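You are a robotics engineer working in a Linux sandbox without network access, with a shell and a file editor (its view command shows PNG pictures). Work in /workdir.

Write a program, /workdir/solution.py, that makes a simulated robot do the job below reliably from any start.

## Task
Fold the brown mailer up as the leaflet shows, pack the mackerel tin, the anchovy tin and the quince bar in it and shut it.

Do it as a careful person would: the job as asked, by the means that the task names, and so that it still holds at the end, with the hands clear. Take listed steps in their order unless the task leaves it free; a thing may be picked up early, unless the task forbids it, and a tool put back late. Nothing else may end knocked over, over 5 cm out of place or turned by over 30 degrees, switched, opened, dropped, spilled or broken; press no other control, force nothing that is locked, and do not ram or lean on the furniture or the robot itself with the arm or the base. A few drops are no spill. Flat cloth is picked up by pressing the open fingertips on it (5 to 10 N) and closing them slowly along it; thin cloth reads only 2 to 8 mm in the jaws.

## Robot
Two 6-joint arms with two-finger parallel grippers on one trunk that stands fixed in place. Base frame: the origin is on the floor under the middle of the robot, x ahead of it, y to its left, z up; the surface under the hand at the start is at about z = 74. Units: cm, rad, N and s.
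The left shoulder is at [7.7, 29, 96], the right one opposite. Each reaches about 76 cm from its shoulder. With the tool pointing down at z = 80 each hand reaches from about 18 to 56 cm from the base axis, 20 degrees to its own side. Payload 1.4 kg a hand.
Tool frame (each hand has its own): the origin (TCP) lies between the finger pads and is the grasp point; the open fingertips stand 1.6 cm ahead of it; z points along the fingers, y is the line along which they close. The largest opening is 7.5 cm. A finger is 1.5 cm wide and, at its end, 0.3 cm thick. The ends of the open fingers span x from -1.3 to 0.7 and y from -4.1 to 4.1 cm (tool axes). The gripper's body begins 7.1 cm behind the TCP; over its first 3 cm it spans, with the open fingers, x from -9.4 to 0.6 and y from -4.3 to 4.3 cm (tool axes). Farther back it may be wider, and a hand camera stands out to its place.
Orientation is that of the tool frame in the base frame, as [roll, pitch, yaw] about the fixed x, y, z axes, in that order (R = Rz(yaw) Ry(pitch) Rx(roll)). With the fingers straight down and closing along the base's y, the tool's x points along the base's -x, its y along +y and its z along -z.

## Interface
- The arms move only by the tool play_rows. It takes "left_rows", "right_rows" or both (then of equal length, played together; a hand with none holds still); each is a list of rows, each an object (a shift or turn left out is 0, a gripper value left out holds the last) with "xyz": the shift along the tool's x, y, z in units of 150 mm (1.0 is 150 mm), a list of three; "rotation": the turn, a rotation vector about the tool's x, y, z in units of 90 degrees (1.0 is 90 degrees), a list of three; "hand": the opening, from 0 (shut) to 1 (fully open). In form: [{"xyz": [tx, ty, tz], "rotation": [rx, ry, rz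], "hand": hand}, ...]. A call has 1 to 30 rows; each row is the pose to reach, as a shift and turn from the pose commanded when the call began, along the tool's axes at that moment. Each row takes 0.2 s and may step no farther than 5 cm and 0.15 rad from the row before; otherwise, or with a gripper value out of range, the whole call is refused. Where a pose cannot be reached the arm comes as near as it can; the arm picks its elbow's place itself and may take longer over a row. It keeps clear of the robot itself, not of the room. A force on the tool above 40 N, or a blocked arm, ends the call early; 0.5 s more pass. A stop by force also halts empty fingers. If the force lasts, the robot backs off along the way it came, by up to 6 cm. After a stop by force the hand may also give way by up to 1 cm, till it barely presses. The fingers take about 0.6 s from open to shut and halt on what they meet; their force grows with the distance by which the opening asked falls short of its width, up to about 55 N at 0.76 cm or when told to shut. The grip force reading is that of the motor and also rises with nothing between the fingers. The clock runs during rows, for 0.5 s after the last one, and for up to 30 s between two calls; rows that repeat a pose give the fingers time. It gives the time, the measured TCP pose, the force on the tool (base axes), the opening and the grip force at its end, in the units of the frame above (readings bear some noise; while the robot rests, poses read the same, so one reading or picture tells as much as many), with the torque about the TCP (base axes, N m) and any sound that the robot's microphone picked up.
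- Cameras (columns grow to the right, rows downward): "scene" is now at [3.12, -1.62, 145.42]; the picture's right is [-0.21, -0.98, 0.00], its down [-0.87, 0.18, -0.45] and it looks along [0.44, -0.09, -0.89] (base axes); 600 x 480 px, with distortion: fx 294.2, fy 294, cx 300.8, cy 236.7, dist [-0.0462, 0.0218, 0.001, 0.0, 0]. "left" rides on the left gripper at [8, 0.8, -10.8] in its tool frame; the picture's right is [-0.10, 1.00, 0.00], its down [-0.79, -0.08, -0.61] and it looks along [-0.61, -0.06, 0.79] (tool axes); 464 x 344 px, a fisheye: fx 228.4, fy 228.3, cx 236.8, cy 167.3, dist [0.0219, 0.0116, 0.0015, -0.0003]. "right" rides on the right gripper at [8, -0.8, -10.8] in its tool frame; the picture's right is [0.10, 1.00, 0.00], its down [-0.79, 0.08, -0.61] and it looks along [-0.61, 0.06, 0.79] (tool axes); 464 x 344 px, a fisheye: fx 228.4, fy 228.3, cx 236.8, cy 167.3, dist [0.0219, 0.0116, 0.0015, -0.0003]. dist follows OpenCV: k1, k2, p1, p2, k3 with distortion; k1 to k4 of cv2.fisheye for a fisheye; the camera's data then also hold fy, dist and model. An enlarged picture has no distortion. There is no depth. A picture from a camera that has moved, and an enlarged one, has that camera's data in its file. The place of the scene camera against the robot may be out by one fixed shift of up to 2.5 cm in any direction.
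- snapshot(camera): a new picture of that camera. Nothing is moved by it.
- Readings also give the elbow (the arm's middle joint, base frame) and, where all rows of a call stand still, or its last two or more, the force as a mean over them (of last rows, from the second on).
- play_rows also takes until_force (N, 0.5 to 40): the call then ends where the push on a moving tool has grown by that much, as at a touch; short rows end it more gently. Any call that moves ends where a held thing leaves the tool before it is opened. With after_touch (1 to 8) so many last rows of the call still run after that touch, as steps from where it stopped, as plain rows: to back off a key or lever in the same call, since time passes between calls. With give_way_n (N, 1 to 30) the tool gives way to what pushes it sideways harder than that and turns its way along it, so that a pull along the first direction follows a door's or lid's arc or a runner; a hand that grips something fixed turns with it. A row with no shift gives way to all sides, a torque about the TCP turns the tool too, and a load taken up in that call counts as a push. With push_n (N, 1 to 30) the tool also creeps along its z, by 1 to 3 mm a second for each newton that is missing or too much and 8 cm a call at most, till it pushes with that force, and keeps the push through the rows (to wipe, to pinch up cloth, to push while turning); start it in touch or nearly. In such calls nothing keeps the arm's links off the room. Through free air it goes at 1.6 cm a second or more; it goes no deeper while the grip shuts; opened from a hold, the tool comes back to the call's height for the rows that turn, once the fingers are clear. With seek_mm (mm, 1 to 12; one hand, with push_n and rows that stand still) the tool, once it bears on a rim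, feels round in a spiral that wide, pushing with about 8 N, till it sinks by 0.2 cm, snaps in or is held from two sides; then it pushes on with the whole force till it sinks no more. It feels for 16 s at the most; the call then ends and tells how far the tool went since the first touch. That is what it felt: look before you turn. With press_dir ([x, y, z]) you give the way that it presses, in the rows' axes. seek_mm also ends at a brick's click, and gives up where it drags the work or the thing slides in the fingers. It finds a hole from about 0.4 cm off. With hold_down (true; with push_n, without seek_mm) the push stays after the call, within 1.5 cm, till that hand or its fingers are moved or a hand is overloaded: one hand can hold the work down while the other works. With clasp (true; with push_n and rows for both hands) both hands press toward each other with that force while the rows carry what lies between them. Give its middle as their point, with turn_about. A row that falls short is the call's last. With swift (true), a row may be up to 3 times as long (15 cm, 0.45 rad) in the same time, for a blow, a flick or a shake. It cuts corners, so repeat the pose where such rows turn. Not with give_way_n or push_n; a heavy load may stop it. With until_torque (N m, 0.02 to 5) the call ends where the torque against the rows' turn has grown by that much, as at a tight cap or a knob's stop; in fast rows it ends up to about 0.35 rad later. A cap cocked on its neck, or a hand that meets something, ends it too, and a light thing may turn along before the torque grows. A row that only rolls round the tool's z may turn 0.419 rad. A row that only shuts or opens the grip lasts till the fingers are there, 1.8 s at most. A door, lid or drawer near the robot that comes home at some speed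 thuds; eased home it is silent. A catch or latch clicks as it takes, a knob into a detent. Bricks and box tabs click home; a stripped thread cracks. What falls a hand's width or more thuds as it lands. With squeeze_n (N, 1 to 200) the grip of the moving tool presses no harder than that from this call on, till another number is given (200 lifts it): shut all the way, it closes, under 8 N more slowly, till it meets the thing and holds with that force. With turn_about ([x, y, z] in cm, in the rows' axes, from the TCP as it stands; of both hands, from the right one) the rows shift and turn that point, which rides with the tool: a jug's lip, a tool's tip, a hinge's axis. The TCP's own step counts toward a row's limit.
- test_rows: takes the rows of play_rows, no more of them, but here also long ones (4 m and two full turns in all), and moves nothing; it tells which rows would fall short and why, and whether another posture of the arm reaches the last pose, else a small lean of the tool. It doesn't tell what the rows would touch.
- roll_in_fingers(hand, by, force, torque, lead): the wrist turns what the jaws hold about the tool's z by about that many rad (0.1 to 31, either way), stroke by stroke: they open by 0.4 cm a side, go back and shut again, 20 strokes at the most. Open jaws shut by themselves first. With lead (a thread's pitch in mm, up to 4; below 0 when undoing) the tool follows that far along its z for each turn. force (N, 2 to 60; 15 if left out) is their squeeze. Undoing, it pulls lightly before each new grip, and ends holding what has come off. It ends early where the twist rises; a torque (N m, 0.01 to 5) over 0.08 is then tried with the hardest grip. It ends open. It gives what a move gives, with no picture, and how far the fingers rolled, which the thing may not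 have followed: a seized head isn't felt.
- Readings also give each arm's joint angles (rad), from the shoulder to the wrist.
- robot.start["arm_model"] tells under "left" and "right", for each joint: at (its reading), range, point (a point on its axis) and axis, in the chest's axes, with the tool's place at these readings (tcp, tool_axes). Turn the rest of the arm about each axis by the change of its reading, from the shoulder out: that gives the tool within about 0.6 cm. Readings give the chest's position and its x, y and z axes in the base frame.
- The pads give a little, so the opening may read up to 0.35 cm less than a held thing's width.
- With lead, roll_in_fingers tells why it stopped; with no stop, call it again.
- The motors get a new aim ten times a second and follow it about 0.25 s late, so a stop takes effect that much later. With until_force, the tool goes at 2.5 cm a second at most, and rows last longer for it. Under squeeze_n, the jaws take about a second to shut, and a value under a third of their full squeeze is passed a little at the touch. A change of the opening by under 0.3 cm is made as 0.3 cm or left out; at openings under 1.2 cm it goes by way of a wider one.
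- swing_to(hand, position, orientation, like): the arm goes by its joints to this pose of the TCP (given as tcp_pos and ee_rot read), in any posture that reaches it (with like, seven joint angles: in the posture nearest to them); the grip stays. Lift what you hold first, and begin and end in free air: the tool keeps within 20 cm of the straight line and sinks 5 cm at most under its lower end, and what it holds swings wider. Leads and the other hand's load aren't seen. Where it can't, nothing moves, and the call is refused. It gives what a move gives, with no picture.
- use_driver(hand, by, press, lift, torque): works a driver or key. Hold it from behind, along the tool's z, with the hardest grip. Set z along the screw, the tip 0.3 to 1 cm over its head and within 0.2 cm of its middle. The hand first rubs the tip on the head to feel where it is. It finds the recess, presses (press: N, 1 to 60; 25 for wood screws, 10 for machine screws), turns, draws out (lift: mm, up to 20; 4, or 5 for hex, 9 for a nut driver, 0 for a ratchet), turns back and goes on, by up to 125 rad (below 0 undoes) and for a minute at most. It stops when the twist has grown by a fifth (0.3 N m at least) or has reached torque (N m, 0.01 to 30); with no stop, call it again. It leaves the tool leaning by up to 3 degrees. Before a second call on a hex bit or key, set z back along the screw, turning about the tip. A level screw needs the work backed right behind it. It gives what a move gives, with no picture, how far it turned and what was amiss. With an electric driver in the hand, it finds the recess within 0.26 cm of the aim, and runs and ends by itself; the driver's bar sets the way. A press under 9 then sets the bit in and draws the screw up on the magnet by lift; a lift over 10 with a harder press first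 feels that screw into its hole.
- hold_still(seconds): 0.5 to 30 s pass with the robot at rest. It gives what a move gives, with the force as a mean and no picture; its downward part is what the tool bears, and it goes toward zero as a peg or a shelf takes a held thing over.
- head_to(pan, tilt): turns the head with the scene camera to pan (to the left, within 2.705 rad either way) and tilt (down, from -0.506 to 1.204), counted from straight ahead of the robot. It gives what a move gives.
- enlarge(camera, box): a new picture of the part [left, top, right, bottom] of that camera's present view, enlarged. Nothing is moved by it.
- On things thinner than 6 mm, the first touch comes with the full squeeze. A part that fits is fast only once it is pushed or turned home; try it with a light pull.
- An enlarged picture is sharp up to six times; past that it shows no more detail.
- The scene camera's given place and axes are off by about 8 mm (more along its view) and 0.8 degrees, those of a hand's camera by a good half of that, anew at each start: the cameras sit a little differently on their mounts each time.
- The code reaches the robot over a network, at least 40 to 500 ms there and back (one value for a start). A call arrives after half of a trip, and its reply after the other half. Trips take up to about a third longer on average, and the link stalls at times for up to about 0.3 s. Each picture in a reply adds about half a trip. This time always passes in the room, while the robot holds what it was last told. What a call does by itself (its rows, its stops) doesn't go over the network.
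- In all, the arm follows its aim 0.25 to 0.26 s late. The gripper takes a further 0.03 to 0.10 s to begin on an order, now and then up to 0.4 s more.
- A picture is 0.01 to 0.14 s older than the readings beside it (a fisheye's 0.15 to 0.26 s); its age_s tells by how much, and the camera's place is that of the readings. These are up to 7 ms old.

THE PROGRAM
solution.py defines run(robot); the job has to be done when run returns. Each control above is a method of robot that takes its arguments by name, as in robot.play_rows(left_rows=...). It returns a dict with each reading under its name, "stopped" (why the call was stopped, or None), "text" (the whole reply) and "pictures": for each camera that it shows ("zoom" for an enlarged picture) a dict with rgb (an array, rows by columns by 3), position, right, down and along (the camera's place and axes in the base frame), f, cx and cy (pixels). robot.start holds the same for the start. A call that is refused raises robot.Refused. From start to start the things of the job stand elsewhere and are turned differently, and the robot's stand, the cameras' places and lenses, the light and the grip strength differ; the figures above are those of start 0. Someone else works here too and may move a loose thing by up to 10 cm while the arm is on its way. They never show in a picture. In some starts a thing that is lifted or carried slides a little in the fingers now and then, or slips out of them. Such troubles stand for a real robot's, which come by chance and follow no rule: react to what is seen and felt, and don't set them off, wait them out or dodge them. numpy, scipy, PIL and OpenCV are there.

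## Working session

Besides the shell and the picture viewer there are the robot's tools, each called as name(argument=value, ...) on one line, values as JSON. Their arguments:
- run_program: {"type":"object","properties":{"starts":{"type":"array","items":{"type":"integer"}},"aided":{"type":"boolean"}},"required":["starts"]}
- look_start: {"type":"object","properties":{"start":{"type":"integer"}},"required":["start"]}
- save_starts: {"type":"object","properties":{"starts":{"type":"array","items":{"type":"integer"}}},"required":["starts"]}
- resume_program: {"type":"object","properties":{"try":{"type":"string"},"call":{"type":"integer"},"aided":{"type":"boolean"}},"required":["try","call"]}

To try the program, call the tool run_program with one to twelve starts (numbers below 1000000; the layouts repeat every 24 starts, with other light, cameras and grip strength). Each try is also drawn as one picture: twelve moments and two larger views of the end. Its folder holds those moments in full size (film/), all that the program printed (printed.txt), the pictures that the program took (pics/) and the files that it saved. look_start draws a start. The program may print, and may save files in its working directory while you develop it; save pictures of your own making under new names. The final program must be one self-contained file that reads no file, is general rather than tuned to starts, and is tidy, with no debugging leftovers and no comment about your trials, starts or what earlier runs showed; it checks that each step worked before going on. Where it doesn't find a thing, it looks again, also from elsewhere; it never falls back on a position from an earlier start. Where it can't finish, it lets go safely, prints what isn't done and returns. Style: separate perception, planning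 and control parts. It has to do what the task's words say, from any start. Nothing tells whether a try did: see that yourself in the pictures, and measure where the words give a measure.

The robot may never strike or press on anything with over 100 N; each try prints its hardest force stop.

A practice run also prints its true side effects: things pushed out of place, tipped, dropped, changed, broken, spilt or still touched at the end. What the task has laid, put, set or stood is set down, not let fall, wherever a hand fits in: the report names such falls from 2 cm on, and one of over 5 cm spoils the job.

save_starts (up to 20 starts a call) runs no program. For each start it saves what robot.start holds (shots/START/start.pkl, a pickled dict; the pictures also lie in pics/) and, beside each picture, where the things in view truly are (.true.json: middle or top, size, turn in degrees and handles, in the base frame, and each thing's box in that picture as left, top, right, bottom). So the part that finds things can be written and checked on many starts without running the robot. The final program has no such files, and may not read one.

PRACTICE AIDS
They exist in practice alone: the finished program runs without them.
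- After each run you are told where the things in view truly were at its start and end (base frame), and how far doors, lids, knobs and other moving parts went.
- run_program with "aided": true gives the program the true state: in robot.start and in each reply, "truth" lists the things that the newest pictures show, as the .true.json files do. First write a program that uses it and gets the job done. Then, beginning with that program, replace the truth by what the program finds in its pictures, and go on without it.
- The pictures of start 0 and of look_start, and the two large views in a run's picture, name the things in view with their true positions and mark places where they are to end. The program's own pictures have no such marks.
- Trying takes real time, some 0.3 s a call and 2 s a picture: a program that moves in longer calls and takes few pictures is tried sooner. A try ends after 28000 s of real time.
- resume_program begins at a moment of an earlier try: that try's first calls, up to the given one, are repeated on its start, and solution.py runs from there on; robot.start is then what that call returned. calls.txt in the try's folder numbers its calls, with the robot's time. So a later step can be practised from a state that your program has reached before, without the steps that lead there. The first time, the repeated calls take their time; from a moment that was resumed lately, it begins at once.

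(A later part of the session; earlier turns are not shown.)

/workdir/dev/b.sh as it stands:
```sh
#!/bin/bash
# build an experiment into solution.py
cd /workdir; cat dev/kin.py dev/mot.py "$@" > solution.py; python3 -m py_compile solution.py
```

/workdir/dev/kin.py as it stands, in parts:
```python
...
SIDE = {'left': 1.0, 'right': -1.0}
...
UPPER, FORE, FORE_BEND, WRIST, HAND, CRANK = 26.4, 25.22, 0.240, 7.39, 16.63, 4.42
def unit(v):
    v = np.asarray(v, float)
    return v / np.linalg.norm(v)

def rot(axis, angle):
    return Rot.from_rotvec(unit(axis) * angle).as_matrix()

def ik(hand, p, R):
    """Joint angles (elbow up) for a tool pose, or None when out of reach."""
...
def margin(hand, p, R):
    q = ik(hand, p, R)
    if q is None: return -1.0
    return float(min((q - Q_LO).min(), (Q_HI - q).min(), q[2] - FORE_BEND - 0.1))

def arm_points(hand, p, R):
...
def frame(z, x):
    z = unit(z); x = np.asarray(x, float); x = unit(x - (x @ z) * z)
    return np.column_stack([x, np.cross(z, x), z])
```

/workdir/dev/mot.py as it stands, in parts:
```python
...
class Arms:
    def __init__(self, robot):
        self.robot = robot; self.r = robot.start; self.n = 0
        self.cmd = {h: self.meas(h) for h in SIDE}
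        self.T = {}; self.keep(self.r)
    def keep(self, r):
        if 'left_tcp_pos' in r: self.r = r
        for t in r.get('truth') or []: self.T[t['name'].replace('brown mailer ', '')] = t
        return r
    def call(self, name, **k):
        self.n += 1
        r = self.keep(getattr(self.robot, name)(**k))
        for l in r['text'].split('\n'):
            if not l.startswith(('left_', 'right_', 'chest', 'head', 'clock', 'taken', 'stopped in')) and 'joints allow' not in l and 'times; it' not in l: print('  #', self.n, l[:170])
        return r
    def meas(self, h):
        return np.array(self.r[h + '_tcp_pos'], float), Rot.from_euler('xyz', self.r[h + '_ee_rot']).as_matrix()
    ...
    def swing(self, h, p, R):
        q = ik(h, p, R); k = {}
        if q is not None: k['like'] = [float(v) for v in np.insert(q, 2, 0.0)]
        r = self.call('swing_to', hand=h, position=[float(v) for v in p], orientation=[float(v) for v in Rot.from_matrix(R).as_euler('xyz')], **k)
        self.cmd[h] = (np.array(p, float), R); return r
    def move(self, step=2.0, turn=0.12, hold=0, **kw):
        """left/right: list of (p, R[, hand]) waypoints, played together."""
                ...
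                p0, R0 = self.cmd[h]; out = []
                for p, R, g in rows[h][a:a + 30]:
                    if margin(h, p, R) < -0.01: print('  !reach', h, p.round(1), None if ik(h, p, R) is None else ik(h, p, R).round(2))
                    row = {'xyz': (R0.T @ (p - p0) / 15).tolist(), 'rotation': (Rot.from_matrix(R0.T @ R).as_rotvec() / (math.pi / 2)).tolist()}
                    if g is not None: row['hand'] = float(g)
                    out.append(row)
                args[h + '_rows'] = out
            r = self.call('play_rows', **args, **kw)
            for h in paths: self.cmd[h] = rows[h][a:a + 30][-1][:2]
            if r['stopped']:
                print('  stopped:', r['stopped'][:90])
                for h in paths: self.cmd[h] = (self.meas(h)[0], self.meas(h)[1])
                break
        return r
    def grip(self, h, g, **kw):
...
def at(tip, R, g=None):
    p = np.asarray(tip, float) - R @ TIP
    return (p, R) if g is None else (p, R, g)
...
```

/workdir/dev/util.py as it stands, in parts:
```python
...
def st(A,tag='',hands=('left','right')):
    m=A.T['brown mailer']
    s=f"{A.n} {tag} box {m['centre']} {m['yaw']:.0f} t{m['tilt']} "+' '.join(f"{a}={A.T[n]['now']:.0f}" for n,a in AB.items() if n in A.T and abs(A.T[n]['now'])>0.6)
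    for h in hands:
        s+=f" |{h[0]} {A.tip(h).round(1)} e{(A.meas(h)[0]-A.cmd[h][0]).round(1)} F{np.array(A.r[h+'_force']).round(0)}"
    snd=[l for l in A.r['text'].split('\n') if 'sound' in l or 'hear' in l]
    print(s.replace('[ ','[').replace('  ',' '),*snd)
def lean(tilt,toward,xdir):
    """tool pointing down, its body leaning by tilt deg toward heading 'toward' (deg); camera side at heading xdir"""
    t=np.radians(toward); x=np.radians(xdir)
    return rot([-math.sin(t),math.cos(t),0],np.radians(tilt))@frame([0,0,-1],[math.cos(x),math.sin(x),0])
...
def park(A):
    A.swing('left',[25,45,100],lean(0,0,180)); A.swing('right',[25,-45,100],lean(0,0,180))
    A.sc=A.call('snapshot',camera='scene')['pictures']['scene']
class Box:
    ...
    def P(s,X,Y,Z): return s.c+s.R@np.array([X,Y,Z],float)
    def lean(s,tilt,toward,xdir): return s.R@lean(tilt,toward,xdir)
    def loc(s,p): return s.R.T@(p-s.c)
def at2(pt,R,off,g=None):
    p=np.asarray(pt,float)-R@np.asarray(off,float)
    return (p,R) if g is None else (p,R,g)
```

```bash
cd /workdir; cat >> dev/kin.py <<'E'

def arm_spheres(hand, p, R, opening):
    """Centres and radii of spheres that cover a hand, its wrist and its forearm."""
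    q = ik(hand, p, R); s = SIDE[hand]
    _, _, wr, W = arm_points(hand, p, R)
    er = np.array([math.cos(-s * q[0]), math.sin(-s * q[0]), 0]); en = np.array([-er[1], er[0], 0])
    link = unit(W - wr); out = np.cross(link, en)
    fore = er * math.sin(q[1] + q[2]) + np.array([0, 0, math.cos(q[1] + q[2])])
    T = lambda *v: p + R @ np.array(v, float)
    o = 3.75 * opening; C = []
    for k in (1, -1):
        C += [(T(0, k * (o + .1), 1.3), T(0, k * (o + .9), -5), .4), (T(0, k * (o + .1), 1.3), T(-6, k * (o + 1), -5), .3),
              (T(-.5, k * (o + 1.1), -6), T(-8.3, k * (o + 1.1), -6), .8)]
    C += [(T(x, -3.2, -8.1), T(x, 3.2, -8.1), .9) for x in (-.6, -4.4, -8.2)]
    C += [(T(-4.4, 0, -10), T(-4.4, 0, -18), 2.5), (T(8, 0, -10.8), T(4, 0, -11.3), 1.2),
          (W + .9 * out + 1.3 * link, W + 6.9 * out + 1.3 * link, 3.3), (wr, wr + .1 * en, 4.9),
          (wr + 2.9 * out, W + 4.1 * out, 3.0), (wr - 3 * fore, wr - 22 * fore, 3.5)]
    t = np.linspace(0, 1, 6)[:, None]
    return np.vstack([a + (b - a) * t for a, b, _ in C]), np.repeat([c[2] for c in C], 6)

def arm_gap(left, right):
    (a, ra), (b, rb) = left, right
    return float((np.linalg.norm(a[:, None] - b, axis=2) - ra[:, None] - rb).min())

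def plate_gap(sph):
    b, r = sph
    return float((np.hypot(np.maximum(b[:, 0] - 20.8, 0), b[:, 2] - 87.0) - r).min())
E
python3 - <<'E'
s=open('dev/mot.py').read()
s=s.replace("""            for h in paths: self.cmd[h] = rows[h][a:a + 30][-1][:2]
""","""            for h in paths: self.cmd[h] = rows[h][a:a + 30][-1][:2]
            if 'out of reach' in r['text']:
                for h in paths:
                    if h + ' hand out of reach' in r['text']: self.cmd[h] = self.meas(h)
                raise RuntimeError('short')
""").replace("'taken', 'stopped in'","'taken', 'stopped in', 'stops so'")
open('dev/mot.py','w').write(s)
E
cat > dev/e2.py <<'E'
def gaps(A):
    S={h:arm_spheres(h,*A.cmd[h],A.r[h+'_grip_width']/7.5) for h in SIDE}
    return round(arm_gap(S['left'],S['right']),1),round(plate_gap(S['left']),1),round(plate_gap(S['right']),1)
def run(robot):
    A=Arms(robot); park(A)
    RL=lean(35,100,110)
    A.swing('left',*at([43,2,80],RL))
    A.move(left=[at([43,2,76],RL,0)],squeeze_n=10)
    A.move(left=[at([43,2,73.5],RL)],step=0.7)
    A.move(left=[at([46,2,73.5],RL)],step=0.7)
    A.move(left=[at([46,2,70.5],RL)],step=0.7); st(A)
    B=Box(A); T=rot([0,1,0],0)
    Rf=lambda tl:B.R@rot([1,0,0],math.radians(tl))@lean(20,0,0)
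    A.move(right=[at(B.P(8,-14.5,8),Rf(15))],step=4)
    for name,tl,g in (('outer15',15,0),('outer35',35,0),('inner15',15,1)):
        B=Box(A); R=Rf(tl)
        s=np.sign(B.loc(B.c+R[:,1])[1]); off=[0,-s*3.75*g,1.6]
        f=lambda Y,Z,gg=None:A.move(right=[at2(B.P(6,Y,Z),R,off,gg)],step=0.7)
        f(-14.5,3,g); print(gaps(A)); f(-14.5,-1); f(-11,-0.7); st(A,name)
        for Z in (0.3,1,1.5,2.5):
            f(-11+max(0,Z-1)*.3,Z); st(A,Z,['right'])
        A.call('snapshot',camera='right');A.call('snapshot',camera='scene')
        f(-14.5,3); st(A,'off',[])
E
dev/b.sh dev/util.py dev/e2.py
```

```text
(no output)
```

run_program(starts=[4], aided=true)

```text
start 4: the program crashed; ended at 33 s after 21 calls; force stops 0; side effects: prize box is still touched; picture: runs/012_start4/film.png
truly, at the start (base frame, cm): brown mailer middle [41.0, 2.1, 74.1], turned -90.0 degrees; mackerel tin middle [31.1, 48.3, 75.0], turned -151.0 degrees; brown mailer inside top [41.4, 2.1, 74.3], turned -90.0 degrees; anchovy tin middle [63.3, 25.9, 74.9], turned 11.0 degrees; quince bar middle [45.6, -37.4, 74.9], turned 110.0 degrees; brown mailer right front ear middle [31.6, -10.7, 74.1], turned to -0.0 degrees (shut 90.0, open 0.0); brown mailer left front ear middle [31.7, 15.0, 74.1], turned to -0.0 degrees (shut 90.0, open 0.0); brown mailer front wall middle [31.5, 2.1, 74.1], turned to 0.0 degrees (shut 90.0, open 0.0); brown mailer left outer wall middle [41.1, 15.6, 74.1], turned to 0.0 degrees (shut 90.0, open 0.0); brown mailer left wall top middle [41.1, 19.1, 74.1], turned to 0.0 degrees (shut 90.0, open 0.0); brown mailer right outer wall middle [41.0, -11.4, 74.1], turned to 0.0 degrees (shut 90.0, open 0.0); brown mailer left inner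 wall middle [41.1, 22.5, 74.1], turned to 0.0 degrees (shut 90.0, open 0.0); brown mailer right wall top middle [41.0, -14.9, 74.1], turned to 0.0 degrees (shut 90.0, open 0.0); brown mailer right inner wall middle [41.0, -18.3, 74.1], turned to 0.0 degrees (shut 90.0, open 0.0); brown mailer left back ear middle [50.5, 14.9, 74.1], turned to 0.0 degrees (shut 90.0, open 0.0); brown mailer right back ear middle [50.4, -10.8, 74.1], turned to 0.0 degrees (shut 90.0, open 0.0)
truly, at the end (base frame, cm): brown mailer middle [42.9, 0.3, 74.1], turned -90.0 degrees; mackerel tin middle [31.1, 48.3, 75.0], turned -151.0 degrees; brown mailer inside top [43.3, 0.3, 74.3], turned -90.0 degrees; anchovy tin middle [63.3, 25.9, 74.9], turned 11.0 degrees; quince bar middle [45.6, -37.4, 74.9], turned 110.0 degrees; brown mailer back wall middle [52.5, 0.3, 74.1], turned to 0.0 degrees (shut 90.0, open 0.0); brown mailer right front ear middle [33.4, -12.5, 74.2], turned to 0.0 degrees (shut 90.0, open 0.0); brown mailer front wall middle [33.4, 0.3, 74.2], turned to 0.0 degrees (shut 90.0, open 0.0); brown mailer left back ear middle [52.4, 13.1, 74.2], turned to 0.0 degrees (shut 90.0, open 0.0); brown mailer left outer wall middle [43.0, 13.8, 74.1], turned to 0.0 degrees (shut 90.0, open 0.0); brown mailer lid middle [61.9, 0.2, 74.1], turned to -0.0 degrees (shut 90.0, open 0.0); brown mailer right back ear middle [52.3, -12.6, 74.2], turned to 0.0 degrees (shut 90.0, open 0.0); brown mailer right outer wall middle [42.9, -13.2, 74.2], turned to 0.0 degrees (shut 90.0, open 0.0); brown mailer left wall top middle [43.0, 17.3, 74.2], turned to 0.0 degrees (shut 90.0, open 0.0); brown mailer left front ear middle [33.5, 13.2, 74.2], turned to 0.0 degrees (shut 90.0, open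 0.0); brown mailer right wall top middle [42.8, -16.7, 74.2], turned to -0.0 degrees (shut 90.0, open 0.0)
truly, parts that move: brown mailer right front ear turns from 90 (shut) to 0 (open) degrees: -0 at the start, -0 to -0 on the way, 0 at the end; brown mailer left front ear turns from 90 (shut) to 0 (open) degrees: -0 at the start, -0 to -0 on the way, 0 at the end; brown mailer front wall turns from 90 (shut) to 0 (open) degrees: 0 at the start, 0 to 0 on the way, 0 at the end; brown mailer left outer wall turns from 90 (shut) to 0 (open) degrees: 0 at the start, 0 to 0 on the way, 0 at the end; brown mailer left wall top turns from 90 (shut) to 0 (open) degrees: 0 at the start, 0 to 0 on the way, 0 at the end; brown mailer right outer wall turns from 90 (shut) to 0 (open) degrees: 0 at the start, 0 to 0 on the way, 0 at the end; brown mailer left inner wall turns from 90 (shut) to 0 (open) degrees: 0 at the start, 0 to 0 on the way, 0 at the end; brown mailer right wall top turns from 90 (shut) to 0 (open) degrees: 0 at the start, 0 to 0 on the way, -0 at the end
8 box [42.9, 0.3, 74.1] -90 t0 |l [47.  0.4 74.8] e[1. -1.5 4.2] F[-7. 5. 15.] |r [25.5 -45.2 98.3] e[0.2 -0.2 -0.1] F[2. -1. 2.]
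(11.8, 18.4, 0.7)
12 outer15 box [42.9, 0.3, 74.1] -90 t0 |l [47.1 0.3 74.7] e[1.1 -1.6 4.1] F[-7. 5. 13.] |r [28.8 -5.4 74.1] e[-2.9 0.  0.7] F[-12. -4. 18.]
13 0.3 box [42.9, 0.3, 74.1] -90 t0 |r [28.8 -5.4 74.2] e[-2.9 0. -0.2] F[-9. -0. 9.]
14 1 box [42.9, 0.3, 74.1] -90 t0 |r [30.9 -5.7 74.7] e[-0.9 -0.2 -0.3] F[-0. -0. -1.]
15 1.5 box [42.9, 0.3, 74.1] -90 t0 |r [31.5 -5.4 75.1] e[-0.5 -0. -0.5] F[1. 1. -4.]
16 2.5 box [42.9, 0.3, 74.1] -90 t0 |r [31.9 -5.6 76.2] e[-0.4 -0.2 -0.4] F[-0. 1. -2.]
19 off box [42.9, 0.3, 74.1] -90 t0 
(16.6, 18.4, -2.0)
  # 21 right hand out of reach, approached as far as the arm can: row 6 (row 6: the arm would meet the robot's body; short by 0.5 cm and 0.0 rad)
Traceback (most recent call last):
  File "solution.py", line 200, in run
    f(-14.5,3,g); print(gaps(A)); f(-14.5,-1); f(-11,-0.7); st(A,name)
                                  ~^^^^^^^^^^
  File "solution.py", line 199, in <lambda>
    f=lambda Y,Z,gg=None:A.move(right=[at2(B.P(6,Y,Z),R,off,gg)],step=0.7)
                         ~~~~~~^^^^^^^^^^^^^^^^^^^^^^^^^^^^^^^^^^^^^^^^^^^
  File "solution.py", line 140, in move
    raise RuntimeError('short')
RuntimeError: short
```

```bash
cd /workdir; cat >> dev/kin.py <<'E'

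def chain(hand, q):
    """Joint axes, points on them, and the tool pose at joint angles q."""
    s = SIDE[hand]; ez = np.array([0, 0, 1.0])
    er = np.array([math.cos(-s * q[0]), math.sin(-s * q[0]), 0]); en = np.array([-er[1], er[0], 0])
    way = lambda a: er * math.sin(a) + ez * math.cos(a)
    foot = np.array([6, 30 * s, 96.0]); sh = foot + 2 * er
    el = sh + UPPER * way(q[1]); wr = el + FORE * way(q[1] + q[2] - FORE_BEND)
    link = way(q[1] + q[2] + q[3]); W = wr + WRIST * link
    side = s * (q[4] - math.pi / 2); z = link * math.cos(side) + en * math.sin(side)
    x0 = np.cross(en, link); x = x0 * math.cos(-s * q[5]) + np.cross(z, x0) * math.sin(-s * q[5])
    R = np.column_stack([x, np.cross(z, x), z])
    return np.array([-s * ez, en, en, en, -s * x0, -s * z]), np.array([foot, sh, el, wr, W, W]), W + HAND * z + CRANK * x, R

def fk(hand, q):
    return chain(hand, q)[2:]

def lever(hand, q, point):
    """Rows: how far (cm) a point on the tool moves per radian of each joint."""
    axes, pts, _, _ = chain(hand, q)
    return np.cross(axes, point - pts)
E
python3 - <<'E'
s=open('/workdir/dev/mot.py').read()
s=s.replace("self.T = {}; self.keep(self.r)","self.T = {}; self.keep(self.r); self.log = []")
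s=s.replace("""            if 'out of reach' in r['text']:
""","""            self.log.append((dict(self.cmd), {k: v for k, v in r.items() if k not in ('pictures', 'truth')}))
            if 'out of reach' in r['text']:
""")
open('/workdir/dev/mot.py','w').write(s)
E
cat > dev/e5.py <<'E'
import pickle
def run(robot):
    A=Arms(robot); park(A); rg=np.random.default_rng(0)
    for h,y,tw in (('right',-26,-100),('left',33,100)):
        s=SIDE[h]
        for k,(x,R) in enumerate(((33,lean(0,0,180)),(45,lean(25,s*150,s*120)),(38,lean(30,s*90,180)))):
            A.move(**{h:[at([x,y,80],R,0)]},step=4,squeeze_n=10)
            for j in range(12):
                A.move(**{h:[at(np.array([x,y,79])+rg.uniform(-1.5,1.5,3),Rot.from_rotvec(rg.uniform(-.06,.06,3)).as_matrix()@R)]},hold=2)
            A.move(**{h:[at([x,y,75],R)]})
            for d in ([0,0,-1],[0,0,-2],[0,0,-3],[1,0,-3],[-1,0,-3],[0,1,-3],[0,-1,-3],[0,0,-2],[0,0,-1],[0,0,0],[0,0,6]):
                A.move(**{h:[at(np.array([x,y,74])+d,R)]},hold=2)
    pickle.dump(A.log,open('log.pkl','wb'))
E
dev/b.sh dev/util.py dev/e5.py
cat > tmp/idk.py <<'E'
import sys,pickle;sys.path.insert(0,'dev')
from kin import *
import cv2
np.set_printoptions(precision=3,suppress=True,linewidth=200)
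L=pickle.load(open(sys.argv[1],'rb'))
im=np.full((600,1800,3),255,'u1')
for hi,h in enumerate(SIDE):
    E=[];T=[];Fr=[]
    for cmd,r in L:
        if np.linalg.norm(cmd[h][0][:2]-[25,45*SIDE[h]])<1: continue
        p=np.array(r[h+'_tcp_pos']);R=Rot.from_euler('xyz',r[h+'_ee_rot']).as_matrix()
        q=ik(h,p,R); qc=ik(h,*cmd[h]); ax=chain(h,q)[0]
        assert np.allclose(fk(h,q)[0],p) and np.allclose(fk(h,q)[1],R)
        tau=lever(h,q,p)/100@r[h+'_force']+ax@r[h+'_ft_torque']
        E.append(q-qc);T.append(tau);Fr.append(cmd[h][0][2]>77)
    E=np.array(E);T=np.array(T);Fr=np.array(Fr)
    for j in range(6):
        k,b=np.polyfit(E[:,j],T[:,j],1);print(h,j,'k %.1f b %.2f res %.2f'%(k,b,np.std(T[:,j]-k*E[:,j]-b)),'free err',np.percentile(E[Fr,j],[3,50,97]),'tau',np.percentile(T[Fr,j],[3,50,97]))
E
```

```text
(no output)
```

run_program(starts=[4])

```text
start 4: the program ran to its end; ended at 226 s after 153 calls; force stops 0; side effects: none; picture: runs/013_start4/film.png
truly, at the start (base frame, cm): brown mailer middle [41.0, 2.1, 74.1], turned -90.0 degrees; mackerel tin middle [31.1, 48.3, 75.0], turned -151.0 degrees; brown mailer inside top [41.4, 2.1, 74.3], turned -90.0 degrees; anchovy tin middle [63.3, 25.9, 74.9], turned 11.0 degrees; quince bar middle [45.6, -37.4, 74.9], turned 110.0 degrees; brown mailer right front ear middle [31.6, -10.7, 74.1], turned to -0.0 degrees (shut 90.0, open 0.0); brown mailer left front ear middle [31.7, 15.0, 74.1], turned to -0.0 degrees (shut 90.0, open 0.0); brown mailer front wall middle [31.5, 2.1, 74.1], turned to 0.0 degrees (shut 90.0, open 0.0); brown mailer left outer wall middle [41.1, 15.6, 74.1], turned to 0.0 degrees (shut 90.0, open 0.0); brown mailer left wall top middle [41.1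, 19.1, 74.1], turned to 0.0 degrees (shut 90.0, open 0.0); brown mailer right outer wall middle [41.0, -11.4, 74.1], turned to 0.0 degrees (shut 90.0, open 0.0); brown mailer left inner wall middle [41.1, 22.5, 74.1], turned to 0.0 degrees (shut 90.0, open 0.0); brown mailer right wall top middle [41.0, -14.9, 74.1], turned to 0.0 degrees (shut 90.0, open 0.0); brown mailer right inner wall middle [41.0, -18.3, 74.1], turned to 0.0 degrees (shut 90.0, open 0.0); brown mailer left back ear middle [50.5, 14.9, 74.1], turned to 0.0 degrees (shut 90.0, open 0.0); brown mailer right back ear middle [50.4, -10.8, 74.1], turned to 0.0 degrees (shut 90.0, open 0.0)
truly, at the end (base frame, cm): brown mailer middle [41.0, 2.1, 74.1], turned -90.0 degrees; mackerel tin middle [31.1, 48.3, 75.0], turned -151.0 degrees; brown mailer inside top [41.4, 2.1, 74.3], turned -90.0 degrees; anchovy tin middle [63.3, 25.9, 74.9], turned 11.0 degrees; quince bar middle [45.6, -37.4, 74.9], turned 110.0 degrees; brown mailer right inner wall middle [41.0, -18.3, 74.1], turned to 0.0 degrees (shut 90.0, open 0.0); brown mailer left inner wall middle [41.1, 22.5, 74.1], turned to 0.0 degrees (shut 90.0, open 0.0); brown mailer right wall top middle [41.0, -14.9, 74.1], turned to 0.0 degrees (shut 90.0, open 0.0); brown mailer left wall top middle [41.1, 19.1, 74.1], turned to 0.0 degrees (shut 90.0, open 0.0); brown mailer right outer wall middle [41.0, -11.4, 74.1], turned to 0.0 degrees (shut 90.0, open 0.0); brown mailer right front ear middle [31.6, -10.7, 74.1], turned to -0.0 degrees (shut 90.0, open 0.0); brown mailer left outer wall middle [41.1, 15.6, 74.1], turned to 0.0 degrees (shut 90.0, open 0.0); brown mailer left front ear middle [31.7, 15.0, 74.1], turned to -0.0 degrees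 (shut 90.0, open 0.0); brown mailer right back ear middle [50.4, -10.8, 74.1], turned to 0.0 degrees (shut 90.0, open 0.0); brown mailer left back ear middle [50.5, 14.9, 74.1], turned to 0.0 degrees (shut 90.0, open 0.0); brown mailer right lid wing middle [60.1, -9.5, 74.1], turned to 0.0 degrees (shut 90.0, open 0.0)
truly, parts that move: brown mailer right front ear turns from 90 (shut) to 0 (open) degrees: -0 at the start, -0 to -0 on the way, -0 at the end; brown mailer left front ear turns from 90 (shut) to 0 (open) degrees: -0 at the start, -0 to -0 on the way, -0 at the end; brown mailer front wall turns from 90 (shut) to 0 (open) degrees: 0 at the start, 0 to 0 on the way, 0 at the end; brown mailer left outer wall turns from 90 (shut) to 0 (open) degrees: 0 at the start, 0 to 0 on the way, 0 at the end; brown mailer left wall top turns from 90 (shut) to 0 (open) degrees: 0 at the start, 0 to 0 on the way, 0 at the end; brown mailer right outer wall turns from 90 (shut) to 0 (open) degrees: 0 at the start, 0 to 0 on the way, 0 at the end; brown mailer left inner wall turns from 90 (shut) to 0 (open) degrees: 0 at the start, 0 to 0 on the way, 0 at the end; brown mailer right wall top turns from 90 (shut) to 0 (open) degrees: 0 at the start, 0 to 0 on the way, 0 at the end
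```

```bash
cd /workdir; python3 tmp/idk.py $(ls -d runs/* | tail -1)/log.pkl
```

```text
left 0 k 56.5 b -0.01 res 0.32 free err [-0.009 -0.001  0.006] tau [-0.318 -0.025  0.434]
left 1 k 67.0 b -0.31 res 0.77 free err [-0.012  0.005  0.017] tau [-0.687  0.038  0.615]
left 2 k 77.2 b -0.09 res 0.62 free err [-0.011 -0.001  0.014] tau [-1.167  0.029  1.169]
left 3 k 11.7 b -0.05 res 0.52 free err [-0.009 -0.002  0.01 ] tau [-0.831 -0.011  0.812]
left 4 k 10.1 b -0.05 res 0.15 free err [-0.009 -0.     0.008] tau [-0.179 -0.003  0.164]
left 5 k 6.8 b 0.03 res 0.08 free err [-0.012 -0.001  0.008] tau [-0.109 -0.007  0.129]
right 0 k 60.8 b 0.16 res 0.28 free err [-0.006 -0.006  0.006] tau [-0.362 -0.091  0.291]
right 1 k 74.4 b -0.32 res 0.62 free err [-0.011  0.011  0.015] tau [-0.25   0.397  0.75 ]
right 2 k 52.8 b -0.29 res 0.51 free err [-0.007  0.013  0.014] tau [-0.839  0.267  0.967]
right 3 k 10.6 b -0.01 res 0.38 free err [-0.008 -0.006  0.008] tau [-0.549 -0.072  0.614]
right 4 k 6.2 b 0.09 res 0.18 free err [-0.012 -0.012  0.009] tau [-0.103  0.079  0.255]
right 5 k 10.6 b -0.00 res 0.06 free err [-0.008 -0.001  0.008] tau [-0.108 -0.027  0.123]
```

```bash
cd /workdir
cat > dev/mot.py <<'E'
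TIP = np.array([0.0, 0.0, 1.6])
KP = np.array([80, 80, 80, 10, 10, 10.0])
FRICTION = np.array([.5, 1.0, 1.0, .09, .09, .09])
class Aim:
    """A point of the tool (off) at a place, with an orientation, pushing with force F."""
    def __init__(s, pt, R, F=(0, 0, 0), g=None, off=TIP):
        s.pt, s.R, s.F, s.g, s.off = np.array(pt, float), R, np.array(F, float), g, np.array(off, float)
    @property
    def p(s): return s.pt - s.R @ s.off
    def but(s, **k):
        d = dict(pt=s.pt, R=s.R, F=s.F, g=None, off=s.off); d.update(k); return Aim(**d)
    def toward(s, o, t):
        a = s.p + s.R @ o.off
        R = s.R @ Rot.from_rotvec(t * Rot.from_matrix(s.R.T @ o.R).as_rotvec()).as_matrix()
        return Aim(a + t * (o.pt - a), R, s.F + t * (o.F - s.F), o.g, o.off)
    def command(s, h):
        q = ik(h, s.p, s.R)
        if q is None or not s.F.any(): return s.p, s.R
        return fk(h, q + lever(h, q, s.pt) @ s.F / 100 / KP)
def turn_between(A, B): return np.linalg.norm(Rot.from_matrix(A.T @ B).as_rotvec())
class Arms:
    def __init__(self, robot):
        self.robot = robot; self.r = robot.start; self.n = 0; self.log = []
        self.cmd = {h: self.meas(h) for h in SIDE}
        self.aim = {h: Aim(self.tip(h), self.meas(h)[1]) for h in SIDE}
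        self.T = {}; self.keep(self.r)
    def keep(self, r):
        if 'left_tcp_pos' in r: self.r = r
        for t in r.get('truth') or []: self.T[t['name'].replace('brown mailer ', '')] = t
        return r
    def call(self, name, **k):
        self.n += 1
        r = self.keep(getattr(self.robot, name)(**k))
        for l in r['text'].split('\n'):
            if not l.startswith(('left_', 'right_', 'chest', 'head', 'clock', 'taken', 'stopped in', 'stops so')) and 'joints allow' not in l and 'times; it' not in l: print('  #', self.n, l[:170])
        return r
    def meas(self, h):
        return np.array(self.r[h + '_tcp_pos'], float), Rot.from_euler('xyz', self.r[h + '_ee_rot']).as_matrix()
    def tip(self, h, off=TIP):
        p, R = self.meas(h); return p + R @ off
    def push(self, h):
        q = ik(h, *self.meas(h)); qc = ik(h, *self.cmd[h])
        if q is None or qc is None: return np.zeros(3)
        J = lever(h, q, self.tip(h, self.aim[h].off)) / 100
        return np.linalg.lstsq(J / FRICTION[:, None], KP * (qc - q) / FRICTION, rcond=None)[0]
    def swing(self, h, a):
        q = ik(h, a.p, a.R); k = {}
        if q is not None: k['like'] = [float(v) for v in np.insert(q, 2, 0.0)]
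        r = self.call('swing_to', hand=h, position=[float(v) for v in a.p], orientation=[float(v) for v in Rot.from_matrix(a.R).as_euler('xyz')], **k)
        self.cmd[h] = (a.p, a.R); self.aim[h] = a
        if r['stopped']: raise RuntimeError('swing')
        return r
    def move(self, step=2.0, turn=0.12, hold=0, **kw):
        paths = {h: kw.pop(h) for h in SIDE if h in kw}
        paths = {h: v if isinstance(v, list) else [v] for h, v in paths.items()}
        n = max(len(v) for v in paths.values())
        rows = {h: [] for h in paths}; cur = {h: self.aim[h] for h in paths}
        for i in range(n):
            tg = {h: v[min(i, len(v) - 1)] for h, v in paths.items()}; m = 1
            for h in paths:
                a, b = cur[h].command(h), tg[h].command(h)
                m = max(m, math.ceil(max(np.linalg.norm(a[0] - b[0]) / step, turn_between(a[1], b[1]) / turn) - 1e-6))
            for h in paths:
                rows[h] += [cur[h].toward(tg[h], j / m) for j in range(1, m + 1)]; cur[h] = tg[h]
        for h in paths: rows[h] += [rows[h][-1]] * hold
        for a in range(0, len(rows[h]), 30):
            args = {}
            for h in paths:
                p0, R0 = self.cmd[h]; out = []
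                for w in rows[h][a:a + 30]:
                    p, R = w.command(h)
                    if margin(h, p, R) < -0.01: print('  !reach', h, p.round(1), None if ik(h, p, R) is None else ik(h, p, R).round(2))
                    row = {'xyz': (R0.T @ (p - p0) / 15).tolist(), 'rotation': (Rot.from_matrix(R0.T @ R).as_rotvec() / (math.pi / 2)).tolist()}
                    if w.g is not None: row['hand'] = float(w.g)
                    out.append(row)
                args[h + '_rows'] = out
            r = self.call('play_rows', **args, **kw)
            for h in paths: self.aim[h] = rows[h][a:a + 30][-1]; self.cmd[h] = self.aim[h].command(h)
            if 'out of reach' in r['text'] or r['stopped']: raise RuntimeError(str(r['stopped']))
        return r
np.set_printoptions(precision=2, suppress=True, linewidth=200)
E
cat > dev/util.py <<'E'
def proj(p,P):
    d=np.asarray(P)-p['position']; z=d@p['along']
    return np.array([p['f']*(d@p['right'])/z+p['cx'],p['f']*(d@p['down'])/z+p['cy']])
AB={'front wall':'F','back wall':'B','lid':'Ld','tuck flap':'Tk','left front ear':'lfe','left back ear':'lbe','right front ear':'rfe','right back ear':'rbe','left outer wall':'lo','left wall top':'lt','left inner wall':'li','right outer wall':'ro','right wall top':'rt','right inner wall':'ri','left lid wing':'lw','right lid wing':'rw'}
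def vs(v,n=1): return ','.join(f'{x:.{n}f}' for x in v)
def st(A,tag='',hands=('left','right')):
    m=A.T['brown mailer']; B=Box(A)
    s=f"{A.n} {tag} box {vs(m['centre'])} {m['yaw']:.0f} t{m['tilt']} "+' '.join(f"{a}={A.T[n]['now']:.0f}" for n,a in AB.items() if n in A.T and abs(A.T[n]['now'])>0.6)
    for h in hands:
        s+=f" |{h[0]} {vs(B.loc(A.tip(h,A.aim[h].off)))} F {vs(B.R.T@A.push(h))}"
        if .02<A.r[h+'_grip_width']<7.3: s+=f" w{A.r[h+'_grip_width']}"
    print(s)
def lean(tilt,toward,xdir):
    """tool pointing down, its body leaning by tilt deg toward heading 'toward' (deg); camera side at heading xdir"""
    t=np.radians(toward); x=np.radians(xdir)
    return rot([-math.sin(t),math.cos(t),0],np.radians(tilt))@frame([0,0,-1],[math.cos(x),math.sin(x),0])
def zoom(A,P,w=70):
    sc=A.sc; c=proj(sc,P)
    return A.call('enlarge',camera='scene',box=[int(c[0]-w),int(c[1]-w*.8),int(c[0]+w),int(c[1]+w*.8)])
def park(A):
    A.swing('left',Aim([25,45,98],lean(0,0,180))); A.swing('right',Aim([25,-45,98],lean(0,0,180)))
    A.sc=A.call('snapshot',camera='scene')['pictures']['scene']
class Box:
    def __init__(s,A):
        m=A.T['brown mailer']; s.yaw=m['yaw']; s.R=rot([0,0,1],math.radians(s.yaw)); s.c=np.array([*m['centre'][:2],74.0])
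    def P(s,X,Y,Z): return s.c+s.R@np.array([X,Y,Z],float)
    def aim(s,pt,R,F=(0,0,0),**k): return Aim(s.P(*pt),s.R@R,s.R@np.array(F,float),**k)
    def loc(s,p): return s.R.T@(p-s.c)
def gaps(A):
    S={h:arm_spheres(h,*A.cmd[h],A.r[h+'_grip_width']/7.5) for h in SIDE}
    return round(arm_gap(S['left'],S['right']),1),round(plate_gap(S['left']),1),round(plate_gap(S['right']),1)
def RX(d): return rot([1,0,0],math.radians(d))
def RY(d): return rot([0,1,0],math.radians(d))
def RZ(d): return rot([0,0,1],math.radians(d))
E
cat > dev/e2.py <<'E'
def run(robot):
    A=Arms(robot); park(A)
    RL=lean(25,100,110)
    A.swing('left',Aim([42,2,80],RL))
    A.move(left=Aim([42,2,76],RL,g=0),squeeze_n=10)
    A.move(left=Aim([42,2,74.5],RL,[0,0,-5]),step=0.7)
    A.move(left=Aim([48,2,74.5],RL,[2,0,-5]),step=0.7); st(A)
    A.move(left=Aim(A.tip('left'),RL,[0,0,-20]),step=0.7); st(A)
    B=Box(A)
    Rf=lambda tl:RX(tl)@lean(20,0,0)
    A.move(right=B.aim((6,-14.5,8),Rf(15)),step=4)
    for name,tl,g in (('outer15',15,0),('inner15',15,1),('outer35',35,0)):
        B=Box(A); R=Rf(tl)
        off=[0,-np.sign(R[1,1])*3.75*g,1.6]
        f=lambda Y,Z,F=(0,0,0),gg=None:A.move(right=B.aim((5,Y,Z),R,F,off=off,g=gg),step=0.7)
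        f(-13.8,3,gg=g); print(gaps(A)); f(-13.8,0,(0,0,-3)); st(A,name,['right']); z0=B.loc(A.tip('right',off))[2]
        f(-13,z0,(0,6,-2)); st(A,name,['right']); y0=B.loc(A.tip('right',off))[1]
        for Z in (0.3,.8,1.5,2.5):
            f(y0+Z*Z/12,z0+Z,(0,6,2)); st(A,Z,['right'])
        A.call('snapshot',camera='right');A.call('snapshot',camera='scene')
        f(-14.5,3); st(A,'off',[])
E
dev/b.sh dev/util.py dev/e2.py
```

```text
(no output)
```

run_program(starts=[4], aided=true)

```text
start 4: the program crashed; ended at 42 s after 23 calls; force stops 0; side effects: prize box is still touched; picture: runs/014_start4/film.png
truly, at the start (base frame, cm): brown mailer middle [41.0, 2.1, 74.1], turned -90.0 degrees; mackerel tin middle [31.1, 48.3, 75.0], turned -151.0 degrees; brown mailer inside top [41.4, 2.1, 74.3], turned -90.0 degrees; anchovy tin middle [63.3, 25.9, 74.9], turned 11.0 degrees; quince bar middle [45.6, -37.4, 74.9], turned 110.0 degrees; brown mailer right front ear middle [31.6, -10.7, 74.1], turned to -0.0 degrees (shut 90.0, open 0.0); brown mailer left front ear middle [31.7, 15.0, 74.1], turned to -0.0 degrees (shut 90.0, open 0.0); brown mailer front wall middle [31.5, 2.1, 74.1], turned to 0.0 degrees (shut 90.0, open 0.0); brown mailer left outer wall middle [41.1, 15.6, 74.1], turned to 0.0 degrees (shut 90.0, open 0.0); brown mailer left wall top middle [41.1, 19.1, 74.1], turned to 0.0 degrees (shut 90.0, open 0.0); brown mailer right outer wall middle [41.0, -11.4, 74.1], turned to 0.0 degrees (shut 90.0, open 0.0); brown mailer left inner wall middle [41.1, 22.5, 74.1], turned to 0.0 degrees (shut 90.0, open 0.0); brown mailer right wall top middle [41.0, -14.9, 74.1], turned to 0.0 degrees (shut 90.0,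 open 0.0); brown mailer right inner wall middle [41.0, -18.3, 74.1], turned to 0.0 degrees (shut 90.0, open 0.0); brown mailer left back ear middle [50.5, 14.9, 74.1], turned to 0.0 degrees (shut 90.0, open 0.0); brown mailer right back ear middle [50.4, -10.8, 74.1], turned to 0.0 degrees (shut 90.0, open 0.0)
truly, at the end (base frame, cm): brown mailer middle [44.6, 1.1, 74.1], turned -89.0 degrees; mackerel tin middle [31.1, 48.3, 75.0], turned -151.0 degrees; brown mailer inside top [45.0, 1.1, 74.3], turned -89.0 degrees; anchovy tin middle [63.3, 25.9, 74.9], turned 11.0 degrees; quince bar middle [45.6, -37.4, 74.9], turned 110.0 degrees; brown mailer back wall middle [54.2, 1.2, 74.2], turned to 0.0 degrees (shut 90.0, open 0.0); brown mailer front wall middle [35.1, 1.0, 74.2], turned to 0.2 degrees (shut 90.0, open 0.0); brown mailer right outer wall middle [44.8, -12.4, 74.2], turned to 0.0 degrees (shut 90.0, open 0.0); brown mailer right front ear middle [35.3, -11.8, 74.2], turned to 0.0 degrees (shut 90.0, open 0.0); brown mailer left outer wall middle [44.5, 14.6, 74.2], turned to 0.0 degrees (shut 90.0, open 0.0); brown mailer left back ear middle [53.9, 14.1, 74.2], turned to 0.0 degrees (shut 90.0, open 0.0); brown mailer right wall top middle [44.8, -15.9, 74.2], turned to -0.0 degrees (shut 90.0, open 0.0); brown mailer lid middle [63.6, 1.3, 74.2], turned to -0.0 degrees (shut 90.0, open 0.0); brown mailer right back ear middle [54.2, -11.6, 74.2], turned to 0.0 degrees (shut 90.0, open 0.0); brown mailer left wall top middle [44.4, 18.1, 74.2], turned to -0.0 degrees (shut 90.0, open 0.0); brown mailer left front ear middle [35.1, 13.9, 74.2], turned to 0.0 degrees (shut 90.0, open 0.0)
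truly, parts that move: brown mailer right front ear turns from 90 (shut) to 0 (open) degrees: -0 at the start, -0 to -0 on the way, 0 at the end; brown mailer left front ear turns from 90 (shut) to 0 (open) degrees: -0 at the start, -0 to -0 on the way, 0 at the end; brown mailer front wall turns from 90 (shut) to 0 (open) degrees: 0 at the start, 0 to 2.1 on the way, 0.2 at the end; brown mailer left outer wall turns from 90 (shut) to 0 (open) degrees: 0 at the start, 0 to 0 on the way, 0 at the end; brown mailer left wall top turns from 90 (shut) to 0 (open) degrees: 0 at the start, 0 to 0 on the way, -0 at the end; brown mailer right outer wall turns from 90 (shut) to 0 (open) degrees: 0 at the start, 0 to 0 on the way, 0 at the end; brown mailer left inner wall turns from 90 (shut) to 0 (open) degrees: 0 at the start, 0 to 0 on the way, 0 at the end; brown mailer right wall top turns from 90 (shut) to 0 (open) degrees: 0 at the start, 0 to 0 on the way, -0 at the end
7  box 44.2,1.1,74.1 -91 t0  |l -1.1,3.4,0.6 F 0.6,2.5,-5.6 |r 46.6,-18.2,23.9 F -0.4,0.1,0.1
8  box 44.3,1.2,74.1 -91 t0  |l -1.2,3.7,0.3 F 0.0,-0.6,-18.4 |r 46.7,-18.3,23.9 F -0.4,0.1,0.1
(8.6, 19.8, 2.7)
11 outer15 box 44.3,1.2,74.1 -91 t0  |r 5.6,-14.4,-0.0 F -1.5,2.0,-6.9
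12 outer15 box 44.4,1.1,74.1 -90 t0  |r 5.2,-13.0,0.0 F -1.0,6.0,-4.1
13 0.3 box 44.5,1.1,74.1 -90 t0  |r 5.2,-13.0,0.2 F -0.9,5.6,1.1
14 0.8 box 44.5,1.1,74.1 -90 t0 F=2 |r 5.2,-13.0,0.4 F -0.4,4.7,3.2
15 1.5 box 44.5,1.1,74.1 -90 t0 F=1 |r 3.1,-9.1,3.6 F 0.8,-0.0,2.1
16 2.5 box 44.5,1.1,74.1 -90 t0 F=1 |r 3.5,-8.6,4.6 F 1.1,-1.3,3.2
19 off box 44.5,1.1,74.1 -90 t0 F=1
(5.6, 19.8, 5.5)
21 inner15 box 44.5,1.1,74.1 -90 t0 F=1 |r 5.6,-14.4,0.2 F -1.6,1.3,-7.3
22 inner15 box 44.6,1.1,74.1 -89 t0  |r 4.2,-9.6,1.4 F -0.2,1.2,-1.3
  # 23 right hand out of reach, approached as far as the arm can: row 7 (row 7: the arm would meet the other arm; short by 0.5 cm and 0.0 rad)
Traceback (most recent call last):
  File "solution.py", line 239, in run
    f(y0+Z*Z/12,z0+Z,(0,6,2)); st(A,Z,['right'])
    ~^^^^^^^^^^^^^^^^^^^^^^^^
  File "solution.py", line 235, in <lambda>
    f=lambda Y,Z,F=(0,0,0),gg=None:A.move(right=B.aim((5,Y,Z),R,F,off=off,g=gg),step=0.7)
                                   ~~~~~~^^^^^^^^^^^^^^^^^^^^^^^^^^^^^^^^^^^^^^^^^^^^^^^^
  File "solution.py", line 184, in move
    if 'out of reach' in r['text'] or r['stopped']: raise RuntimeError(str(r['stopped']))
                                                    ^^^^^^^^^^^^^^^^^^^^^^^^^^^^^^^^^^^^^
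RuntimeError: None
```

```bash
cd /workdir; cat > dev/e2.py <<'E'
def run(robot):
    A=Arms(robot); park(A)
    RL=lean(25,100,110)
    A.swing('left',Aim([39,2,80],RL))
    A.move(left=Aim([39,2,76],RL,g=0),squeeze_n=10)
    A.move(left=Aim([39,2,74.5],RL,[0,0,-5]),step=0.7)
    A.move(left=Aim(A.tip('left'),RL,[0,0,-20]),step=0.7); hold=A.aim['left']
    B=Box(A)
    A.move(right=B.aim((27,0,8),lean(15,0,-90),g=0),step=4)
    A.call('snapshot',camera='scene')
    for name,R,N in (('flat15',lean(15,0,-90),5),('flat30',lean(30,0,-90),5),('flat45',lean(45,0,-90),5),('slant-edge55',lean(50,0,0),5),('flat5',lean(5,0,-90),5)):
        B=Box(A); off=TIP
        f=lambda X,Z,F=(0,0,0):B.aim((X,0,Z),R,F,off=off)
        A.move(right=f(25,3),step=4); A.move(right=f(25,0,(0,0,-2)),step=.7); z0=B.loc(A.tip('right',off))[2]
        A.move(right=f(23.8,z0,(-N,0,-1)),step=.7); st(A,name,['right']); x0=B.loc(A.tip('right',off))[0]
        A.move(right=[f(x0-Z*Z/26,z0+Z,(-N,0,1)) for Z in (.2,.8,1.5,2.2,3)],step=3); st(A,'up',['right'])
        A.move(right=f(26,3),step=3); st(A,'off',[])
        A.move(right=[f(26,9),f(22,9),f(22,0,(0,0,-4)),f(22,3)],step=3); st(A,'flat',[])
E
dev/b.sh dev/util.py dev/e2.py
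```

```text
(no output)
```

run_program(starts=[4], aided=true)

```text
start 4: the program crashed; ended at 59 s after 33 calls; force stops 1, the hardest at 40 N; side effects: prize box right inner is still touched; picture: runs/015_start4/film.png
truly, at the start (base frame, cm): brown mailer middle [41.0, 2.1, 74.1], turned -90.0 degrees; mackerel tin middle [31.1, 48.3, 75.0], turned -151.0 degrees; brown mailer inside top [41.4, 2.1, 74.3], turned -90.0 degrees; anchovy tin middle [63.3, 25.9, 74.9], turned 11.0 degrees; quince bar middle [45.6, -37.4, 74.9], turned 110.0 degrees; brown mailer right front ear middle [31.6, -10.7, 74.1], turned to -0.0 degrees (shut 90.0, open 0.0); brown mailer left front ear middle [31.7, 15.0, 74.1], turned to -0.0 degrees (shut 90.0, open 0.0); brown mailer front wall middle [31.5, 2.1, 74.1], turned to 0.0 degrees (shut 90.0, open 0.0); brown mailer left outer wall middle [41.1, 15.6, 74.1], turned to 0.0 degrees (shut 90.0, open 0.0); brown mailer left wall top middle [41.1, 19.1, 74.1], turned to 0.0 degrees (shut 90.0, open 0.0); brown mailer right outer wall middle [41.0, -11.4, 74.1], turned to 0.0 degrees (shut 90.0, open 0.0); brown mailer left inner wall middle [41.1, 22.5, 74.1], turned to 0.0 degrees (shut 90.0, open 0.0); brown mailer right wall top middle [41.0, -14.9, 74.1], turned to 0.0 degrees (shut 90.0, open 0.0); brown mailer right inner wall middle [41.0, -18.3, 74.1], turned to 0.0 degrees (shut 90.0, open 0.0); brown mailer left back ear middle [50.5, 14.9, 74.1], turned to 0.0 degrees (shut 90.0, open 0.0); brown mailer right back ear middle [50.4, -10.8, 74.1], turned to 0.0 degrees (shut 90.0, open 0.0)
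truly, at the end (base frame, cm): brown mailer middle [40.7, 1.9, 74.2], turned -90.0 degrees; mackerel tin middle [31.1, 48.3, 75.0], turned -151.0 degrees; brown mailer inside top [41.1, 1.9, 74.3], turned -90.0 degrees; anchovy tin middle [63.3, 25.9, 74.9], turned 11.0 degrees; quince bar middle [45.6, -37.4, 74.9], turned 110.0 degrees; brown mailer right inner wall middle [40.7, -18.6, 74.2], turned to 0.0 degrees (shut 90.0, open 0.0); brown mailer right wall top middle [40.7, -15.1, 74.2], turned to -0.0 degrees (shut 90.0, open 0.0); brown mailer front wall middle [31.2, 1.9, 74.2], turned to 0.0 degrees (shut 90.0, open 0.0); brown mailer right outer wall middle [40.7, -11.6, 74.2], turned to 0.0 degrees (shut 90.0, open 0.0); brown mailer back wall middle [50.3, 1.9, 74.2], turned to 0.0 degrees (shut 90.0, open 0.0); brown mailer left outer wall middle [40.7, 15.4, 74.2], turned to 0.0 degrees (shut 90.0, open 0.0); brown mailer left front ear middle [31.3, 14.7, 74.2], turned to 0.0 degrees (shut 90.0, open 0.0); brown mailer right front ear middle [31.3, -11.0, 74.2], turned to 0.0 degrees (shut 90.0, open 0.0); brown mailer right back ear middle [50.2, -11.0, 74.2], turned to 0.0 degrees (shut 90.0, open 0.0); brown mailer left wall top middle [40.7, 18.8, 74.2], turned to -0.0 degrees (shut 90.0, open 0.0); brown mailer left back ear middle [50.1, 14.7, 74.2], turned to 0.0 degrees (shut 90.0, open 0.0)
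truly, parts that move: brown mailer right front ear turns from 90 (shut) to 0 (open) degrees: -0 at the start, -0 to -0 on the way, 0 at the end; brown mailer left front ear turns from 90 (shut) to 0 (open) degrees: -0 at the start, -0 to -0 on the way, 0 at the end; brown mailer front wall turns from 90 (shut) to 0 (open) degrees: 0 at the start, 0 to 0 on the way, 0 at the end; brown mailer left outer wall turns from 90 (shut) to 0 (open) degrees: 0 at the start, 0 to 0 on the way, 0 at the end; brown mailer left wall top turns from 90 (shut) to 0 (open) degrees: 0 at the start, 0 to 0 on the way, -0 at the end; brown mailer right outer wall turns from 90 (shut) to 0 (open) degrees: 0 at the start, 0 to 5.5 on the way, 0 at the end; brown mailer left inner wall turns from 90 (shut) to 0 (open) degrees: 0 at the start, 0 to 0 on the way, 0 at the end; brown mailer right wall top turns from 90 (shut) to 0 (open) degrees: 0 at the start, -0.1 to 7.5 on the way, -0 at the end
12 flat15 box 40.7,1.9,74.1 -90 t0  |r 23.3,-0.1,0.3 F -3.7,-0.2,-1.7
13 up box 40.7,1.9,74.1 -90 t0 ro=6 rt=7 ri=6 |r 22.8,-0.1,3.0 F -4.4,-0.1,0.6
14 off box 40.7,1.9,74.1 -90 t0 
15 flat box 40.7,1.9,74.1 -90 t0 
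18 flat30 box 40.7,1.9,74.1 -90 t0  |r 23.2,0.0,0.7 F -4.0,0.0,-2.0
19 up box 40.7,1.9,74.1 -90 t0  |r 21.0,-0.4,3.7 F 0.5,-0.2,2.2
20 off box 40.7,1.9,74.1 -90 t0 
21 flat box 40.7,1.9,74.1 -90 t0 
24 flat45 box 40.7,1.9,74.1 -90 t0  |r 23.4,-0.1,0.9 F -4.1,0.2,-1.3
25 up box 40.7,1.9,74.1 -90 t0 ro=5 rt=8 ri=7 |r 22.9,-0.1,3.7 F -4.9,0.2,0.0
26 off box 40.7,1.9,74.1 -90 t0 
27 flat box 40.7,1.9,74.1 -90 t0 
30 slant-edge55 box 40.7,1.9,74.1 -90 t0  |r 23.1,-0.2,1.0 F -3.1,0.1,-0.9
31 up box 40.7,1.9,74.1 -90 t0 ro=5 rt=8 ri=7 |r 22.6,-0.3,3.7 F -4.9,0.3,-0.0
32 off box 40.7,1.9,74.1 -90 t0 
Traceback (most recent call last):
  File "solution.py", line 238, in run
    A.move(right=[f(26,9),f(22,9),f(22,0,(0,0,-4)),f(22,3)],step=3); st(A,'flat',[])
    ~~~~~~^^^^^^^^^^^^^^^^^^^^^^^^^^^^^^^^^^^^^^^^^^^^^^^^^^^^^^^^^
  File "solution.py", line 184, in move
    if 'out of reach' in r['text'] or r['stopped']: raise RuntimeError(str(r['stopped']))
                                                    ^^^^^^^^^^^^^^^^^^^^^^^^^^^^^^^^^^^^^
RuntimeError: stopped in row 9 (right hand): the force on the tool passed its limit at 40 N (the readings are from after the stop); the commanded pose is now the measured one
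```

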